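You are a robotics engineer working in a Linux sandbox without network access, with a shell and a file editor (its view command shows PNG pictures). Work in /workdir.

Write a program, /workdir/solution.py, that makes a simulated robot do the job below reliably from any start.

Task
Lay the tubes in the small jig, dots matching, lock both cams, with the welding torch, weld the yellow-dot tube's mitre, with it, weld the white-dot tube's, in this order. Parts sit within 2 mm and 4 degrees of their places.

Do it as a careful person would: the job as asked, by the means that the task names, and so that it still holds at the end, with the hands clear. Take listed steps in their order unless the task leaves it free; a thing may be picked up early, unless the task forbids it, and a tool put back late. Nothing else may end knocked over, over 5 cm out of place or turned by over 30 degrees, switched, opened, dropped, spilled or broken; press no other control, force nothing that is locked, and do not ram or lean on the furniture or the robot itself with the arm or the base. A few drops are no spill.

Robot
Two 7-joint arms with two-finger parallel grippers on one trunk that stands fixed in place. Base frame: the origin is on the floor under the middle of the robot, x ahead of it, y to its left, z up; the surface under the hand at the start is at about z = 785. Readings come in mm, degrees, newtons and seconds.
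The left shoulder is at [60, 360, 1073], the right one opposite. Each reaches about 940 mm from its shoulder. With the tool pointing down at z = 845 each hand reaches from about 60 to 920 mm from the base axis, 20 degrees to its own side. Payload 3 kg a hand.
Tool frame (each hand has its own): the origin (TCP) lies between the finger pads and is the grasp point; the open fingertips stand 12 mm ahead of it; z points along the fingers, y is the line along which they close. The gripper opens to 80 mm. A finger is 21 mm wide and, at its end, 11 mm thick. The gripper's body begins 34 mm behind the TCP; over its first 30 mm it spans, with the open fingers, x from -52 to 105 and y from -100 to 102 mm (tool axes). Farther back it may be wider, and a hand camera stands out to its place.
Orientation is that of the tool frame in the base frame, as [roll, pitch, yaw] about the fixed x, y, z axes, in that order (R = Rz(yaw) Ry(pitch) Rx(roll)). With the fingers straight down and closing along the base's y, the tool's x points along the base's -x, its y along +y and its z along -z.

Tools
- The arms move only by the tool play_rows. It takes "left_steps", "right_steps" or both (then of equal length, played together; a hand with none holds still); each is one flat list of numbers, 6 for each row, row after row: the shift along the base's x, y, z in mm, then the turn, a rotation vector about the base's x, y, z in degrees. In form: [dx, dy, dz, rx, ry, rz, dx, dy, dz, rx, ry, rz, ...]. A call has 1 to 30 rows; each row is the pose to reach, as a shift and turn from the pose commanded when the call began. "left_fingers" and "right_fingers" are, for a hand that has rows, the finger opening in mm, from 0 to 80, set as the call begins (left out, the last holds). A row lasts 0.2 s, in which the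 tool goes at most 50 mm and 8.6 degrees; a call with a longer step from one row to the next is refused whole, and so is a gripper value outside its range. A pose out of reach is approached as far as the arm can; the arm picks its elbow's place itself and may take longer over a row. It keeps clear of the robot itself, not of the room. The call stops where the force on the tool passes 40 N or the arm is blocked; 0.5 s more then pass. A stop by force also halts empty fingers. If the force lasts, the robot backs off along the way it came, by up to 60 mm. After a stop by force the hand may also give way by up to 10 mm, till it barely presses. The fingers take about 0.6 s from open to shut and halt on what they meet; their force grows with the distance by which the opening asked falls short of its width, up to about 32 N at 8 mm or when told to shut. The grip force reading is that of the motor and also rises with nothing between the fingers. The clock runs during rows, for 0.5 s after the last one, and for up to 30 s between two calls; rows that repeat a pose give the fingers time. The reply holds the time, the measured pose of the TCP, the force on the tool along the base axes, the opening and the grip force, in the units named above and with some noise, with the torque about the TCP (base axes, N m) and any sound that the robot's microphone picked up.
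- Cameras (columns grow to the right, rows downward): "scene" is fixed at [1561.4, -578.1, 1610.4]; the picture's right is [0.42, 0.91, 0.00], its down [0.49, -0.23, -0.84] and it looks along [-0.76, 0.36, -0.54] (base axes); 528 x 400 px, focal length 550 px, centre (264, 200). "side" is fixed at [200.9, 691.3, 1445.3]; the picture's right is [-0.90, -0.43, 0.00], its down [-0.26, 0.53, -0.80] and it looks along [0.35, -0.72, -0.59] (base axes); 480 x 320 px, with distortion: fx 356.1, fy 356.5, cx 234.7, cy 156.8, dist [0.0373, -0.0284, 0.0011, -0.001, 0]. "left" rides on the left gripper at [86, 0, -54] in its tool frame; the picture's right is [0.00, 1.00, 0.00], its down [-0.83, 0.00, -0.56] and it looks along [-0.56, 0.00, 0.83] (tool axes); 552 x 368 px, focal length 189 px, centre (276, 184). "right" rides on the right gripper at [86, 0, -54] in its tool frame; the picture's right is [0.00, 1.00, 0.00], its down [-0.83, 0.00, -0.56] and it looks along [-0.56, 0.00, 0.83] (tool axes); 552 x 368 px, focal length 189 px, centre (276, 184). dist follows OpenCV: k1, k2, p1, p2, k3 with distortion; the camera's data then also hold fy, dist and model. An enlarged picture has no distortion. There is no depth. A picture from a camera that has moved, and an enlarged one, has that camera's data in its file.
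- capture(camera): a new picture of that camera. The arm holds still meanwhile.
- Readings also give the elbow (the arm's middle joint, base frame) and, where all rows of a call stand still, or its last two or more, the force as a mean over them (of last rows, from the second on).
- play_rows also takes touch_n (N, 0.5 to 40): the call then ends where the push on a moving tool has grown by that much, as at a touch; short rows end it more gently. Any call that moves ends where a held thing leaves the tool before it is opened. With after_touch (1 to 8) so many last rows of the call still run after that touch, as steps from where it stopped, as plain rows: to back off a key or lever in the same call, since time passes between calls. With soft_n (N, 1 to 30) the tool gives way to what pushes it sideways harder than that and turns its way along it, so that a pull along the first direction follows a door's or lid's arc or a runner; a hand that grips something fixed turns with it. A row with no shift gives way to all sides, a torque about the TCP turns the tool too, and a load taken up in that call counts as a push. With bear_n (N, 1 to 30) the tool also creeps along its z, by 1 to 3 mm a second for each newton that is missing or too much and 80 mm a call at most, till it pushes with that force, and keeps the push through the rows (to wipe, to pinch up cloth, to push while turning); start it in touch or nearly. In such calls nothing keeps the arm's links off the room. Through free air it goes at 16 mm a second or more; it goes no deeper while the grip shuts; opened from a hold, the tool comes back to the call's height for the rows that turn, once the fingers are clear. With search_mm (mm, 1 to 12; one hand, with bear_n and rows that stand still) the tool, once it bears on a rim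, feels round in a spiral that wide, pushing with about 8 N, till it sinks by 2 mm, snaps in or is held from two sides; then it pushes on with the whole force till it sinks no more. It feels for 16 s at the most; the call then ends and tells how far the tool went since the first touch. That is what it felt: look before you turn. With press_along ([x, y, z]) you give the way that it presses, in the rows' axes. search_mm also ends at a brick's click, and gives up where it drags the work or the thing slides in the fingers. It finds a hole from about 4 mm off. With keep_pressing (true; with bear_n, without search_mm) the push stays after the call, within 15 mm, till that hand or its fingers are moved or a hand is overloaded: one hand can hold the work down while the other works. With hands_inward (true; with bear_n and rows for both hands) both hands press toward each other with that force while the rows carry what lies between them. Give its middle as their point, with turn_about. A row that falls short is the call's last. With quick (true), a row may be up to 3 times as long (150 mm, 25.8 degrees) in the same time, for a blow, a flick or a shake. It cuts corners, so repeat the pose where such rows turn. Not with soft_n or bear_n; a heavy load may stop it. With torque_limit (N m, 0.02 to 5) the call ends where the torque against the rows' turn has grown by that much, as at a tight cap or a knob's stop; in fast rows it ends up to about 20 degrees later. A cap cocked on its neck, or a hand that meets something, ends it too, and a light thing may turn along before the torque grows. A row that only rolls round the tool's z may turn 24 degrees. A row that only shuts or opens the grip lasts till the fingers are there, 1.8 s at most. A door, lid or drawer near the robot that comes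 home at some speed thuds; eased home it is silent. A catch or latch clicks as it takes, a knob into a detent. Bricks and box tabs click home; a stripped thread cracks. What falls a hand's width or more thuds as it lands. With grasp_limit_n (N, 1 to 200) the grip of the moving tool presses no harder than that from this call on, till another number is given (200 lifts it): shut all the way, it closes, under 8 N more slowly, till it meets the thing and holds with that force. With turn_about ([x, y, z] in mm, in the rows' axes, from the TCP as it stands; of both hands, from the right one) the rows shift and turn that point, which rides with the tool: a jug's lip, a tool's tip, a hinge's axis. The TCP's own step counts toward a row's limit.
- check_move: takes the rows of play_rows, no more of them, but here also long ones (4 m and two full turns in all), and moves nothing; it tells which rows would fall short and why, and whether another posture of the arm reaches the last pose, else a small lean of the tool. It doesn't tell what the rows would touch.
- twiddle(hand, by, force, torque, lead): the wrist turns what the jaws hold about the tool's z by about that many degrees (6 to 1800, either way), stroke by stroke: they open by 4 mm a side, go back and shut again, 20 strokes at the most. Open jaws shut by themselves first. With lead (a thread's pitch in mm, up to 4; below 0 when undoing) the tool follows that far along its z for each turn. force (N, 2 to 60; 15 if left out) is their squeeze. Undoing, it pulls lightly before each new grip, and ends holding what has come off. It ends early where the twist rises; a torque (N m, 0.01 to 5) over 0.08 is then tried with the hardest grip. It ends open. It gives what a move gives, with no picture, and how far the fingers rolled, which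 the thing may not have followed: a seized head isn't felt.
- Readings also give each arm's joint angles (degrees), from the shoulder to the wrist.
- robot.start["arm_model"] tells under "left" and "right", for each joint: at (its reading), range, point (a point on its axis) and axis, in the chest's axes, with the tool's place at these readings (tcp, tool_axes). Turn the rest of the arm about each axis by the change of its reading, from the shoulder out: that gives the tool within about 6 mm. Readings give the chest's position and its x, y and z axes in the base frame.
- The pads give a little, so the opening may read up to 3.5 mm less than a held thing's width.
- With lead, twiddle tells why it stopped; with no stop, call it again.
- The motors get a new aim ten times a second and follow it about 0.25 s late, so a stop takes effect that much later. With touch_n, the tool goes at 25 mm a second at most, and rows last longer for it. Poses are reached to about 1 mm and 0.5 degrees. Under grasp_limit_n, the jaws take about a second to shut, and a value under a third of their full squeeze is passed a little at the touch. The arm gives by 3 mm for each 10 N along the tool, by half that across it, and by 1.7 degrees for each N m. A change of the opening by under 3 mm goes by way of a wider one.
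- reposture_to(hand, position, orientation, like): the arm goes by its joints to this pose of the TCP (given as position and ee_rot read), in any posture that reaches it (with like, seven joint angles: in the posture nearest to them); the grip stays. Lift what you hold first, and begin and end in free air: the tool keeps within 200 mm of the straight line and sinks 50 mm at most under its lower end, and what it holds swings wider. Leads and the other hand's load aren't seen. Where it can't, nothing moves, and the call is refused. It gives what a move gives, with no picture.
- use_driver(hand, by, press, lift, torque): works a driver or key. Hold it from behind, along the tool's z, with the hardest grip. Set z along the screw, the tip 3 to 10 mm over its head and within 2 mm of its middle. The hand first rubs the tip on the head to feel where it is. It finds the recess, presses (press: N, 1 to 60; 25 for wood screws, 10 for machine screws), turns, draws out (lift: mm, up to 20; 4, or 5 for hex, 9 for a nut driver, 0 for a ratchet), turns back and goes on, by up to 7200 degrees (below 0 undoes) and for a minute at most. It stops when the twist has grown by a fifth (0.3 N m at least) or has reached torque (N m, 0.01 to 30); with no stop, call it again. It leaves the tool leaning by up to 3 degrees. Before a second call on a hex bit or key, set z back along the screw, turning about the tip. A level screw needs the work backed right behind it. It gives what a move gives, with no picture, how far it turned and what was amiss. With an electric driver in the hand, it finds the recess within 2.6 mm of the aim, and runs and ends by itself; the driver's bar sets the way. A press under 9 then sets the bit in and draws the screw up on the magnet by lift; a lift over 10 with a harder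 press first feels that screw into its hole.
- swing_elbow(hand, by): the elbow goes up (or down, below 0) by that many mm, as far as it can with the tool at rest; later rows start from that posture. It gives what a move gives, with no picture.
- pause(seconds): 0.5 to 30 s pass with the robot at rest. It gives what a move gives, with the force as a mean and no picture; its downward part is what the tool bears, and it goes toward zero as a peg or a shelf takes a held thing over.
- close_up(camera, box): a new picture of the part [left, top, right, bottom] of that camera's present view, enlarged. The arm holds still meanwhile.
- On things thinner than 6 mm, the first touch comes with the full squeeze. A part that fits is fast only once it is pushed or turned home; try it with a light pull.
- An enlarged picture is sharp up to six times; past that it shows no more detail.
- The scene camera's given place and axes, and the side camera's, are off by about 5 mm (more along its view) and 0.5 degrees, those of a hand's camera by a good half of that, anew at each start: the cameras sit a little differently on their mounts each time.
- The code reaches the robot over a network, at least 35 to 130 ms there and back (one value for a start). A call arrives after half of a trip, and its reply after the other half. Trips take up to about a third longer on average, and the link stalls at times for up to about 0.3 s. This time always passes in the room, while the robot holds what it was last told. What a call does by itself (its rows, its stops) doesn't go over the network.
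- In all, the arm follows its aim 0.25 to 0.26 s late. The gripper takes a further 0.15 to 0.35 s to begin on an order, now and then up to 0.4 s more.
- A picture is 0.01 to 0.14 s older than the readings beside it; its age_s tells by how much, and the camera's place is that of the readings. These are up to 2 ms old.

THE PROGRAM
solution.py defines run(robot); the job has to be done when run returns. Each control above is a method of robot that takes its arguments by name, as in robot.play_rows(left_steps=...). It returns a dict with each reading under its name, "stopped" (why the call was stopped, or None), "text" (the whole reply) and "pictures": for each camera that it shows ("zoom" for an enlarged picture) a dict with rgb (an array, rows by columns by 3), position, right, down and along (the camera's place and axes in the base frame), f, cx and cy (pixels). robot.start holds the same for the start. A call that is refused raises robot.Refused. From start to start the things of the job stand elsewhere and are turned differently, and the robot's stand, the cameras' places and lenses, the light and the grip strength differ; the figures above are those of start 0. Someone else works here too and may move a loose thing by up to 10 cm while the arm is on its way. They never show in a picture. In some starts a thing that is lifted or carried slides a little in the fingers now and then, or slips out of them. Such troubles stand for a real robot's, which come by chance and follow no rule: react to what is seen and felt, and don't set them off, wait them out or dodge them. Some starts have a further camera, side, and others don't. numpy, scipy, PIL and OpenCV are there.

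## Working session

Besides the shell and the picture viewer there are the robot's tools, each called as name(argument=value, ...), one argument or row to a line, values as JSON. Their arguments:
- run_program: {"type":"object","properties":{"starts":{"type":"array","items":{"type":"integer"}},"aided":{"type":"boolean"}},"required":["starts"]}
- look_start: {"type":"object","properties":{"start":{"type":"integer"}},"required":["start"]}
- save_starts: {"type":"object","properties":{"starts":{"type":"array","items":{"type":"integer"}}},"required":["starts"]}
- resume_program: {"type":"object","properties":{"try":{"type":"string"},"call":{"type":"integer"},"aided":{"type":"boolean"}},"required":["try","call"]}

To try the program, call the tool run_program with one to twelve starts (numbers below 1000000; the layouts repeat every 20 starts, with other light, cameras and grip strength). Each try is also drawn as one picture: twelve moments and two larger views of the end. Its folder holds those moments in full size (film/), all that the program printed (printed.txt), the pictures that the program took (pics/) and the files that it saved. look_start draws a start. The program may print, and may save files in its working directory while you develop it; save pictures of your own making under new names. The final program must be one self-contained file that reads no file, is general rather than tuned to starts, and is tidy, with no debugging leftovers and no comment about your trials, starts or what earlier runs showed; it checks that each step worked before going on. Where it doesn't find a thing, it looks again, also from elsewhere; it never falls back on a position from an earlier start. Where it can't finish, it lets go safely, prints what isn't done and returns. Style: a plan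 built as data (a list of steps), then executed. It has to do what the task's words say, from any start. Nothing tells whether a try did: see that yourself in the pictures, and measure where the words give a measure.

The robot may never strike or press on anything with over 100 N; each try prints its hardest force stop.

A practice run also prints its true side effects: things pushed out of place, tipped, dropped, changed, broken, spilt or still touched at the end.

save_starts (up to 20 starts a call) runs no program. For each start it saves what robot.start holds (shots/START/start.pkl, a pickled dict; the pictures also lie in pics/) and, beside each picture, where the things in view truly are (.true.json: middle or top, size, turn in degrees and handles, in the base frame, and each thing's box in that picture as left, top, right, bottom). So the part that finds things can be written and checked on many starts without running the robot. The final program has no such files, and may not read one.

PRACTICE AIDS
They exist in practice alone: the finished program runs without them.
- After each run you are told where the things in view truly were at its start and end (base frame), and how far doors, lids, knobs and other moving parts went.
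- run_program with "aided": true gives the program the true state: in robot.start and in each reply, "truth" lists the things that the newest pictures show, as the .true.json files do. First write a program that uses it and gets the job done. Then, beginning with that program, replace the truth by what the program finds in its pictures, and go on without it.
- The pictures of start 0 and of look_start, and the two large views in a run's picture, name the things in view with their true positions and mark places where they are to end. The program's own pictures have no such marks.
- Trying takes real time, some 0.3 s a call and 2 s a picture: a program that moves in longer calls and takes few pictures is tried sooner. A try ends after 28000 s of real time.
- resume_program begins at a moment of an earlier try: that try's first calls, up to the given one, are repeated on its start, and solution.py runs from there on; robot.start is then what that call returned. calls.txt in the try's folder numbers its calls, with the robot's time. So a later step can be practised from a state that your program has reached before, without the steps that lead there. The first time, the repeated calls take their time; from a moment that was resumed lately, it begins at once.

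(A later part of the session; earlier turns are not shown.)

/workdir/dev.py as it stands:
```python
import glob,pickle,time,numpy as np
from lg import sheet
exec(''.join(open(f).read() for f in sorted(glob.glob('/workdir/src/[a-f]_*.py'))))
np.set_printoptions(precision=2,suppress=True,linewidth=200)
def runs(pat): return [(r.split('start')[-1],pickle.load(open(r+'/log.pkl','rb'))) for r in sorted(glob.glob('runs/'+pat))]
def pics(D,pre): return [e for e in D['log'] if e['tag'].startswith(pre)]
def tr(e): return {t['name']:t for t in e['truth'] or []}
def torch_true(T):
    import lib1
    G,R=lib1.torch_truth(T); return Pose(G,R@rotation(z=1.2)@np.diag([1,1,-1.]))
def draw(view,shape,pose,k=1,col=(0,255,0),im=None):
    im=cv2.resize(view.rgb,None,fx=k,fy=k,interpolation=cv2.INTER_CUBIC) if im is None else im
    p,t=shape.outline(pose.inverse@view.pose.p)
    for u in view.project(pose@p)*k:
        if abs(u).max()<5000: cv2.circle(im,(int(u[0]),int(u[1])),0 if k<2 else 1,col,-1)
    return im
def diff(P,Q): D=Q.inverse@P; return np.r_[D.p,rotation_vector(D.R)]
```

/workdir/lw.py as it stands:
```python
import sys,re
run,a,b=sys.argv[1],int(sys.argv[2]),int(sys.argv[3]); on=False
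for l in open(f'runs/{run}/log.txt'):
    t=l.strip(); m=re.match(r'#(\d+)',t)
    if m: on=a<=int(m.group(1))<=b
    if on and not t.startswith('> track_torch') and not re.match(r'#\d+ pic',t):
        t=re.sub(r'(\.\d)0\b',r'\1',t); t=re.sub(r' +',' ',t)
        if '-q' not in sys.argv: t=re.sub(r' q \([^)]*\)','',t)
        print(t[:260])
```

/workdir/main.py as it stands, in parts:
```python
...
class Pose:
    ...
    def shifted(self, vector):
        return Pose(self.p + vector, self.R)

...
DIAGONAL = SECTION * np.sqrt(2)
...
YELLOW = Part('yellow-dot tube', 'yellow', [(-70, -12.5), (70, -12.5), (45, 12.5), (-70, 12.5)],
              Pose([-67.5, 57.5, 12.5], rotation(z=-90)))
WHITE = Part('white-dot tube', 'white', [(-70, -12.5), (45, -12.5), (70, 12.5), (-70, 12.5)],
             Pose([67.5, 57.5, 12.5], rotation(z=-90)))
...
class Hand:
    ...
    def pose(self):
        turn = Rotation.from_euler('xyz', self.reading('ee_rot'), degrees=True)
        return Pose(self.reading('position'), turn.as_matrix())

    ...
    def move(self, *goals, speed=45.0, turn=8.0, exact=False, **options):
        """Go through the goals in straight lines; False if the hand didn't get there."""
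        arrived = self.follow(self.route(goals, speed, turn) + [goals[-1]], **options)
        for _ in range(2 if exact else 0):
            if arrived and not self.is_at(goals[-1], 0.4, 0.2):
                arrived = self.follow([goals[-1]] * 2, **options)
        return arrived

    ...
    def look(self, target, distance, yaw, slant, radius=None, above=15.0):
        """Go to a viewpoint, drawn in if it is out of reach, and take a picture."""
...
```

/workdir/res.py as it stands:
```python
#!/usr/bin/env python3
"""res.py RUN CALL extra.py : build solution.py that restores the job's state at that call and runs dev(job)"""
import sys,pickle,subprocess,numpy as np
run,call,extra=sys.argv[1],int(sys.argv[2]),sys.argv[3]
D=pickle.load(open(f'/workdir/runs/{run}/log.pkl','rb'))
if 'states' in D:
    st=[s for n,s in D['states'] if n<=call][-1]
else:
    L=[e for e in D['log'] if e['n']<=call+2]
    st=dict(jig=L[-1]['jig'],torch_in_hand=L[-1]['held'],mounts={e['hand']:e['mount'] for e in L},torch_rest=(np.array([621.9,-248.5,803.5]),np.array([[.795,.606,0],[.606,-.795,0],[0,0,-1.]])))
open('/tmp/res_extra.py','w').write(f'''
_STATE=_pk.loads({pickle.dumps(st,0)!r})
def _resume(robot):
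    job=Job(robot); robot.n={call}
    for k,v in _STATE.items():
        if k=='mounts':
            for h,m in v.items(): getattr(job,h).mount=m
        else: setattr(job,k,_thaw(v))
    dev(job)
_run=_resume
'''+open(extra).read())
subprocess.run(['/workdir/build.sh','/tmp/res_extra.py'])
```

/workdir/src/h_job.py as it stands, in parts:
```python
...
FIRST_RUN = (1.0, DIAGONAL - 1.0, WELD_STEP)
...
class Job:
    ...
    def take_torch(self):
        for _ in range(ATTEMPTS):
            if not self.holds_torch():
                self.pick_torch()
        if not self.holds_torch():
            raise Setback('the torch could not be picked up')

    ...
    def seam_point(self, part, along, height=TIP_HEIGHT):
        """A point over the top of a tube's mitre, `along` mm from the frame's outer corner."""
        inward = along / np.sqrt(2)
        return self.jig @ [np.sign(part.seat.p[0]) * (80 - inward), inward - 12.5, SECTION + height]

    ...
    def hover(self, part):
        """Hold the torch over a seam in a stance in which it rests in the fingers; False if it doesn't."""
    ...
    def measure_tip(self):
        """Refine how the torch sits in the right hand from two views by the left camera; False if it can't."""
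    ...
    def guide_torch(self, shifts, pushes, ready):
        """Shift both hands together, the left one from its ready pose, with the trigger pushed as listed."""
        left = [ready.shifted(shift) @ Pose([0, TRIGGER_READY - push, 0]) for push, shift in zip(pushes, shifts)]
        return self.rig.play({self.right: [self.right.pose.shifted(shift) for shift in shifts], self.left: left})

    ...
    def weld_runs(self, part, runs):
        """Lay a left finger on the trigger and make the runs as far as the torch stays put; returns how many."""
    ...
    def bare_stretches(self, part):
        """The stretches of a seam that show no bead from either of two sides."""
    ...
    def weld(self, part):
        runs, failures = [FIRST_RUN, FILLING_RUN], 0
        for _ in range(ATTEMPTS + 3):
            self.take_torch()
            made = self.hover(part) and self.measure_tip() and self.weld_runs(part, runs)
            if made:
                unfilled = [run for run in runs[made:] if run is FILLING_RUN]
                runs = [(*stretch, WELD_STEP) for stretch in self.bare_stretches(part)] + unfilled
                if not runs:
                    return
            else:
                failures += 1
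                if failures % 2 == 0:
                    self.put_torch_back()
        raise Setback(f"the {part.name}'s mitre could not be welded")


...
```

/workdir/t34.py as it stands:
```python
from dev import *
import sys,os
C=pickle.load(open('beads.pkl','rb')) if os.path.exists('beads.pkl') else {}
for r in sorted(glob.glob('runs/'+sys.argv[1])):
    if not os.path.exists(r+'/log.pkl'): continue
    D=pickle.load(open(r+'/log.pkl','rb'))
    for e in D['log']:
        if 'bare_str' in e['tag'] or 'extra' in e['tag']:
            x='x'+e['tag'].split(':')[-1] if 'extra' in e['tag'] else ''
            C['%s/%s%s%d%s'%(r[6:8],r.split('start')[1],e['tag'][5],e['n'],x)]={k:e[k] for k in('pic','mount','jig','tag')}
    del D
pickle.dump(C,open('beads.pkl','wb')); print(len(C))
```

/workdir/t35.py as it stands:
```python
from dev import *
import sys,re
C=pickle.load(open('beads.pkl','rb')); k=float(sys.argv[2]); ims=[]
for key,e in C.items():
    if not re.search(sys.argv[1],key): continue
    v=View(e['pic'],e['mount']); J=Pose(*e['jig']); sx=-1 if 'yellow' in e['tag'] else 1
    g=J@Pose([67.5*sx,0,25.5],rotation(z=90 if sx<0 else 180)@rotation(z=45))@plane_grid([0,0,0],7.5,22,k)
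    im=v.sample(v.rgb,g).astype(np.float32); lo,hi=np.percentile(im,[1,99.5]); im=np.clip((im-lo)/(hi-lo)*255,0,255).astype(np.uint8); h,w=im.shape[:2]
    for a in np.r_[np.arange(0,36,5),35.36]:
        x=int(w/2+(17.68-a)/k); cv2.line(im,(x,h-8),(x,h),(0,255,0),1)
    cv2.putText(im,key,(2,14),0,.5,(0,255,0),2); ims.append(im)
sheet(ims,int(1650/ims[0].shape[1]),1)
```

View /workdir/v/m.png

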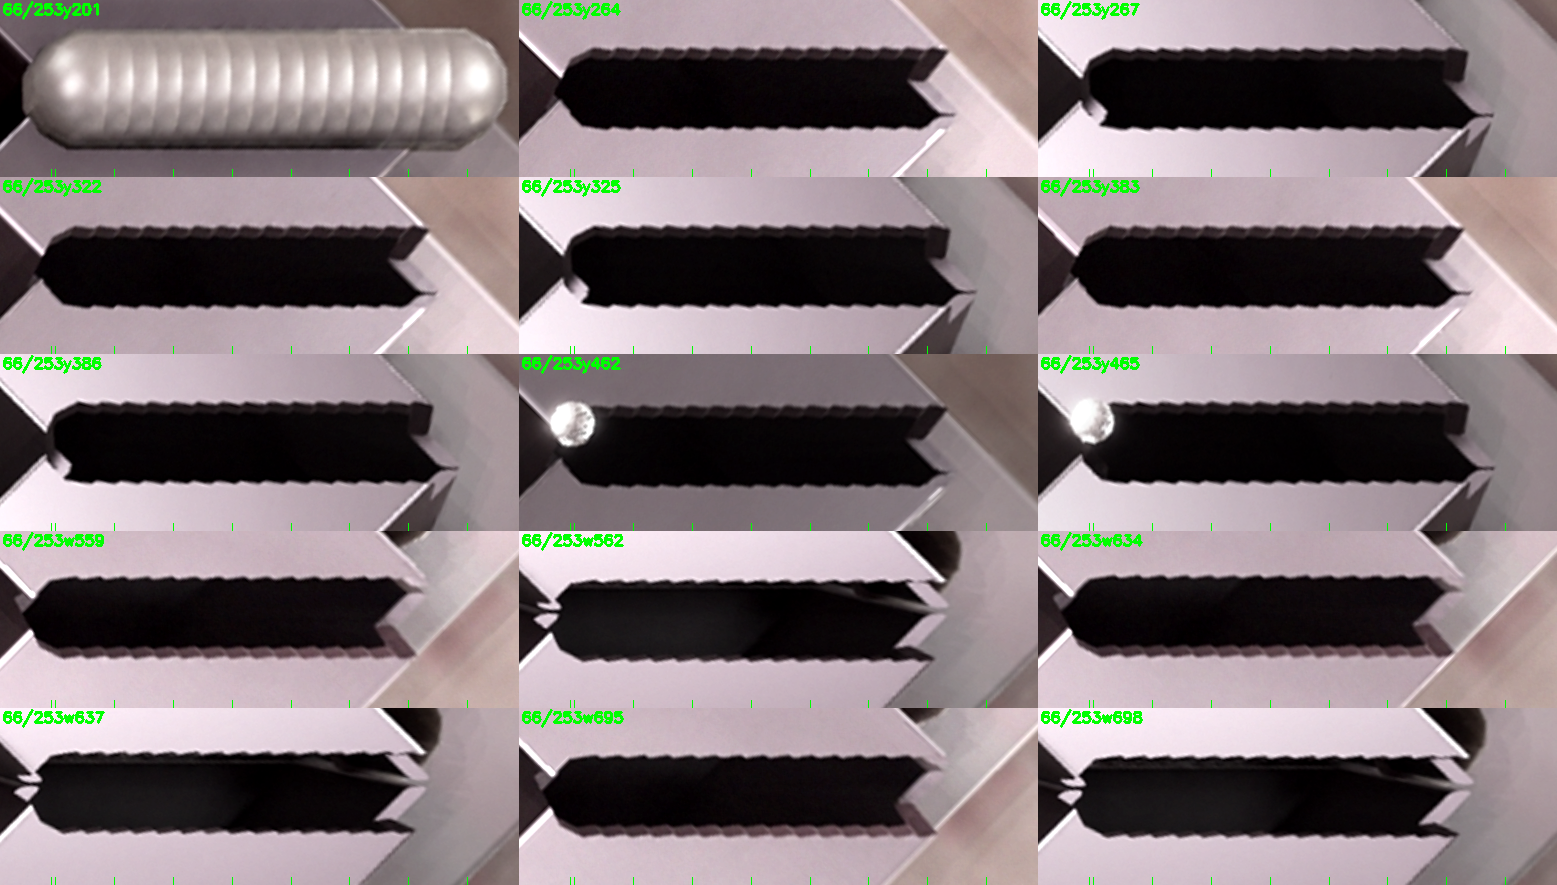

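```bash
cd /workdir && python3 lw.py 066_start253 170 258 | grep -v "mean_t\|better\|track_torch" | cut -c1-215; ls runs/066_start253 runs/066_start253/film; grep -c click runs/066_start253/log.txt; grep -c "> weld_run:" runs/066_start253/log.txt
```

```text
< measure_tip True tip in hand [265.64 -78.6 12.08] <[ 9.5 0.2 -0.8] [ 2.4 2.1 -178.7]>
> weld_runs:yellow
#174 294.5 play (r 7 (619.0 -37.5 1074.9) F (-0.2 -0.4 -7.0) T [ 0.03 -0.03 0.29] gap 34.6)
> face_torch
#175 296.1 play (l 5 (539.6 211.5 1067.2) F (0.1 0.1 0.8) T [ 0.02 0.01 -0.02] gap 70.3)
#176 298.5 repo (l 0 (538.7 213.9 1068.1) F (0.3 0.0 0.9) T [-0.05 0. -0.02] gap 70.3)
#177 301.3 play (l 11 (581.3 7.8 1052.7) F (0.5 0.7 0.9) T [-0.02 -0.01 -0.01] gap 70.3)
< face_torch True
#178 303.9 play (l 10 (593.2 -40.0 1049.6) F (0.0 -0.1 0.0) T [-0.01 -0.05 -0.04] gap 70.3)
> line_up:yellow
#181 307.9 play (l 11 (589.6 -42.3 1041.7) F (2.7 0.6 -0.8) T [-0.01 0.01 0.04] gap 70.6) (r 11 (619.6 -37.2 1063.9) F (-2.6 -0.5 -5.6) T [0.08 0.03 0.33] gap 34.6)
< line_up:yellow True
> weld_run:yellow
#184 315.7 play (l 30 (616.2 -17.9 1039.2) F (0.0 -0.8 -0.1) T [ 0.01 0.01 -0.04] gap 70.3) (r 30 (643.2 -14.1 1064.9) F (-0.6 -0.2 -7.4) T [ 0.07 -0.05 0.24] gap 34.6) !! heard: click
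< weld_run:yellow None
> line_up:yellow
#187 321.4 play (l 19 (589.1 -40.7 1041.8) F (2.6 0.2 -0.3) T [ 0.02 0.02 -0.01] gap 70.3) (r 19 (618.9 -37.3 1064.1) F (-1.3 0.2 -5.1) T [0.01 0. 0.3 ] gap 34.6)
#190 324.8 play (l 8 (590.1 -40.6 1041.8) F (2.3 1.4 -2.4) T [-0.05 -0.01 -0.05] gap 70.3) (r 8 (620.1 -36.2 1063.6) F (-0.3 -1.1 -5.6) T [0.08 0. 0.36] gap 34.6)
< line_up:yellow True
> weld_run:yellow
#193 330.6 play (l 19 (616.3 -16.2 1040.8) F (-0.7 0.1 0.4) T [ 0.01 -0.01 -0.01] gap 70.1) (r 19 (644.5 -12.3 1063.7) F (0.4 0.0 -7.6) T [0.03 0.03 0.29] gap 34.6) !! heard: click
< weld_run:yellow None
#194 331.6 play (l 2 (618.5 -15.2 1039.1) F (-0.9 0.0 -0.5) T [0.01 0.02 0. ] gap 70.1)
> back_away
#195 335.2 play (l 15 (565.1 238.2 1055.3) F (0.1 -0.4 0.2) T [-0. -0.02 0.01] gap 70.1)
#196 336.2 play (l 2 (565.2 238.0 1055.2) F (0.2 0.1 0.3) T [0.02 0. 0.02] gap 70.1)
#197 339.1 repo (l 0 (565.4 237.9 1055.1) F (0.1 0.0 0.3) T [-0.02 0.03 -0.02] gap 70.1)
< back_away None
#198 343.1 play (r 17 (644.0 -182.7 1114.3) F (0.1 0.2 -6.4) T [-0.03 0.05 0.25] gap 34.6)
< weld_runs:yellow 2
> bare_stretches:yellow
#199 345.7 play (l 10 (497.2 -7.1 971.8) F (0.2 0.4 -0.1) T [-0.02 -0.02 -0. ] gap 70.1)
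#202 348.9 play (l 7 (496.2 142.7 1052.9) F (-0.8 0.8 0.4) T [-0.02 -0.03 0.02] gap 70.1)
< bare_stretches:yellow ()
> take_torch
< take_torch None
> hover:yellow
#205 352.9 play (r 11 (636.1 -30.9 1101.4) F (0.0 -1.1 -6.0) T [ 0.01 -0.02 0.31] gap 34.6)
#216 363.0 play (r 2 (632.1 -22.9 1102.5) F (0.1 0.3 -5.7) T [ 0.02 -0.04 0.29] gap 34.6)
#227 373.1 play (r 2 (630.3 -17.6 1102.4) F (0.2 0.5 -6.2) T [ 0.08 -0.06 0.35] gap 34.6)
< hover:yellow True
> measure_tip
#238 385.3 play (l 13 (362.0 40.3 1077.1) F (-0.2 -0.5 0.0) T [ 0.02 -0.01 0.01] gap 70.1)
#241 389.6 play (l 13 (497.4 118.1 1079.6) F (0.6 -0.5 0.3) T [ 0.02 -0.02 -0.04] gap 70.1)
< measure_tip True tip in hand [265.85 -77.99 10.17] <[ 9.4 0.2 -1. ] [ 3. 1.5 -178.6]>
> weld_runs:yellow
#246 395.4 play (r 6 (616.5 -29.1 1076.8) F (-0.7 0.5 -6.2) T [ 0.02 -0.02 0.31] gap 34.6)
> face_torch
#247 397.0 play (l 5 (527.3 218.1 1063.9) F (-0.5 0.0 -0.2) T [-0.01 0. -0.04] gap 70.1)
#248 399.5 repo (l 0 (529.4 219.5 1065.1) F (-1.0 0.7 -0.5) T [-0.02 -0.04 -0.02] gap 70.1)
#249 402.3 play (l 11 (578.3 15.3 1054.0) F (-0.7 1.7 0.0) T [-0.01 0.03 0.01] gap 70.1)
< face_torch True
#250 405.1 play (l 11 (589.6 -34.5 1051.6) F (0.4 0.7 -0.9) T [ 0.01 -0.02 -0.03] gap 70.1)
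> line_up:yellow
#253 409.1 play (l 11 (587.2 -34.8 1042.4) F (2.1 1.9 -0.4) T [-0.03 -0.03 0.02] gap 70.3) (r 11 (617.4 -29.0 1065.2) F (-2.1 -0.9 -5.6) T [ 0.09 -0.02 0.31] gap 34.6)
< line_up:yellow True
> weld_run:yellow
#256 414.8 play (l 19 (614.4 -10.0 1041.1) F (0.0 0.3 -0.2) T [0.02 0.03 0. ] gap 70.2) (r 19 (641.1 -6.2 1064.8) F (-0.4 -0.2 -6.5) T [ 0.09 -0.03 0.27] gap 34.6) !! heard: click
< weld_run:yellow None
#257 415.8 play (l 2 (616.7 -8.8 1038.3) F (-0.4 1.1 -0.3) T [0.01 0.02 0.02] gap 70.2)
> back_away
#258 419.4 play (l 15 (555.6 242.9 1051.4) F (0.1 -0.3 -1.3) T [-0. -0.03 -0.03] gap 70.2)
runs/066_start253:
calls.txt
film
film.png
log.pkl
log.txt
pics
printed.txt
solution.py

runs/066_start253/film:
00_0s.png
01_45s.png
02_84s.png
03_130s.png
04_190s.png
05_270s.png
06_339s.png
07_468s.png
08_646s.png
09_797s.png
10_933s.png
11_1041s.png
13
13
```

```bash
cd /workdir && sed -i 's/for stretch in self.bare_stretches(part)\] + unfilled/for stretch in self.bare_stretches(part)] or unfilled/' src/h_job.py && cat > x15.py <<'E'
_wr=Job.weld_run
def _wr2(self,part,start,spots,step=None):
    if step is not None: return _wr(self,part,start,spots,step)
    shifts=[self.seam_point(part,s)-self.seam_point(part,start) for s in spots]
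    self.guide_torch(shifts,[self.trigger_depth+2]+[self.trigger_depth]*(len(spots)-2)+[0.0],self.left.pose)
Job.weld_run=_wr2
def dev(job):
    s=[6.5]
    while s[-1]<32.5: s.append(s[-1]+0.2/(0.067+(s[-1]-6.5)/26*0.183))
    print(np.round(s,1))
    tack=lambda a,n:(a,[a]*(n+1))
    for part,runs in ((YELLOW,[tack(4.0,3),tack(13.5,5),tack(23,8),tack(32,12)]),(WHITE,[FIRST_RUN,(6.5,s+[s[-1]])])):
        _ST['stack'].append('weld:'+part.colour)
        for _ in range(3):
            job.take_torch()
            made=job.hover(part) and job.measure_tip() and job.weld_runs(part,runs)
            print(part.colour,len(runs),made)
            runs=runs[int(made):]
            if not runs: break
        job.bare_stretches(part)
        _ST['stack'].append('extra:%s:5'%part.colour); job.left.look(job.seam_point(part,DIAGONAL/2,0.5),200,-90,10,radius=30); _ST['stack'].pop()
        job.left.move(job.left.pose.shifted([0,150,80]))
        _ST['stack'].pop()
E
python3 res.py 065_start253 141 x15.py
```

```text
(no output)
```

resume_program(
  try="065_start253",
  call=141,
)

```text
start 253: the program ran to its end; ended at 477 s after 155 calls; force stops 0; side effects: none; picture: runs/067_start253/film.png
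truly, at the start (base frame, mm): mitred bar middle [474.0, 243.0, 797.0], turned -85.0 degrees; yellow-dot tube middle [541.0, 296.0, 797.0], turned 5.0 degrees; white-dot tube middle [489.0, 378.0, 797.0], turned 31.0 degrees; welding torch middle [533.0, -293.0, 801.0], turned -1.0 degrees; near clamp handle middle [951.0, -231.0, 950.0], turned to -0.0 degrees (shut 0.0, open 60.0); near clamp arm middle [919.0, -231.0, 900.0], turned to 1.3 degrees (shut 0.0, open 85.0); angle bracket middle [737.0, 0.0, 804.0], turned -90.0 degrees; fillet base plate middle [720.0, 0.0, 787.0], turned -90.0 degrees; torch trigger middle [543.0, -273.0, 802.0], turned to -0.0 degrees (shut 0.0, open 8.0); torch cable middle [904.0, -282.0, 861.0]; yellow cam lever middle [510.0, 110.0, 811.0], turned to 90.0 degrees (shut 0.0, open 90.0); near frame rail middle [896.0, 42.0, 869.0], turned -90.0 degrees; white cam lever middle [620.0, 110.0, 811.0], turned to 90.0 degrees (shut 0.0, open 90.0); channel offcut middle [760.0, 129.0, 810.0], turned -90.0 degrees; first ram pusher middle [902.0, -416.0, 877.0], slid to 21.7 (shut 0.0, open 25.0)
truly, at the end (base frame, mm): mitred bar middle [565.0, -38.0, 807.0], turned -90.0 degrees; yellow-dot tube middle [498.0, 20.0, 807.0], turned -90.0 degrees; white-dot tube middle [632.0, 20.0, 807.0], turned -90.0 degrees; welding torch middle [713.0, -190.0, 1046.0], turned 11.0 degrees; torch trigger middle [720.0, -190.0, 1067.0], turned to -0.0 degrees (shut 0.0, open 8.0); white cam lever middle [633.0, 122.0, 811.0], turned to 0.0 degrees (shut 0.0, open 90.0); channel offcut middle [760.0, 129.0, 810.0], turned -90.0 degrees; angle bracket middle [737.0, 0.0, 804.0], turned -90.0 degrees; yellow cam lever middle [498.0, 122.0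, 811.0], turned to 0.4 degrees (shut 0.0, open 90.0); fillet base plate middle [720.0, 0.0, 787.0], turned -90.0 degrees; near clamp handle middle [951.0, -231.0, 950.0], turned to -0.0 degrees (shut 0.0, open 60.0); channel offcut middle [760.0, 206.0, 810.0], turned -92.0 degrees; near clamp arm middle [919.0, -231.0, 900.0], turned to 1.3 degrees (shut 0.0, open 85.0); torch cable middle [964.0, -326.0, 1000.0]; near frame rail middle [896.0, 42.0, 869.0], turned -90.0 degrees; first ram pusher middle [902.0, -416.0, 877.0], slid to 21.7 (shut 0.0, open 25.0)
truly, parts that move: near clamp handle turns from 0 (shut) to 60 (open) degrees: -0 at the start, -0 to -0 on the way, -0 at the end; near clamp arm turns from 0 (shut) to 85 (open) degrees: 1.3 at the start, 1.3 to 1.3 on the way, 1.3 at the end; torch trigger turns from 0 (shut) to 8 (open) degrees: -0 at the start, -0 to 2.7 on the way, -0 at the end; yellow cam lever turns from 0 (shut) to 90 (open) degrees: 90 at the start, 0.4 to 90 on the way, 0.4 at the end; white cam lever turns from 0 (shut) to 90 (open) degrees: 90 at the start, 0 to 90 on the way, 0 at the end; first ram pusher slides from 0 (shut) to 25 (open) mm: 21.7 at the start, 21.7 to 21.7 on the way, 21.7 at the end
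[ 6.5  9.5 11.8 13.7 15.4 16.9 18.4 19.7 20.9 22.1 23.2 24.3 25.4 26.4 27.3 28.3 29.2 30.1 30.9 31.8 32.6]
yellow 4 4
white 2 2
```

```bash
cd /workdir && python3 t34.py '067*'; python3 t35.py '^67' 0.085; cat x15.py; ls runs | tail -5
```

```text
199
_wr=Job.weld_run
def _wr2(self,part,start,spots,step=None):
    if step is not None: return _wr(self,part,start,spots,step)
    shifts=[self.seam_point(part,s)-self.seam_point(part,start) for s in spots]
    self.guide_torch(shifts,[self.trigger_depth+2]+[self.trigger_depth]*(len(spots)-2)+[0.0],self.left.pose)
Job.weld_run=_wr2
def dev(job):
    s=[6.5]
    while s[-1]<32.5: s.append(s[-1]+0.2/(0.067+(s[-1]-6.5)/26*0.183))
    print(np.round(s,1))
    tack=lambda a,n:(a,[a]*(n+1))
    for part,runs in ((YELLOW,[tack(4.0,3),tack(13.5,5),tack(23,8),tack(32,12)]),(WHITE,[FIRST_RUN,(6.5,s+[s[-1]])])):
        _ST['stack'].append('weld:'+part.colour)
        for _ in range(3):
            job.take_torch()
            made=job.hover(part) and job.measure_tip() and job.weld_runs(part,runs)
            print(part.colour,len(runs),made)
            runs=runs[int(made):]
            if not runs: break
        job.bare_stretches(part)
        _ST['stack'].append('extra:%s:5'%part.colour); job.left.look(job.seam_point(part,DIAGONAL/2,0.5),200,-90,10,radius=30); _ST['stack'].pop()
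        job.left.move(job.left.pose.shifted([0,150,80]))
        _ST['stack'].pop()
065_start259
065_start261
065_start269
066_start253
067_start253
```

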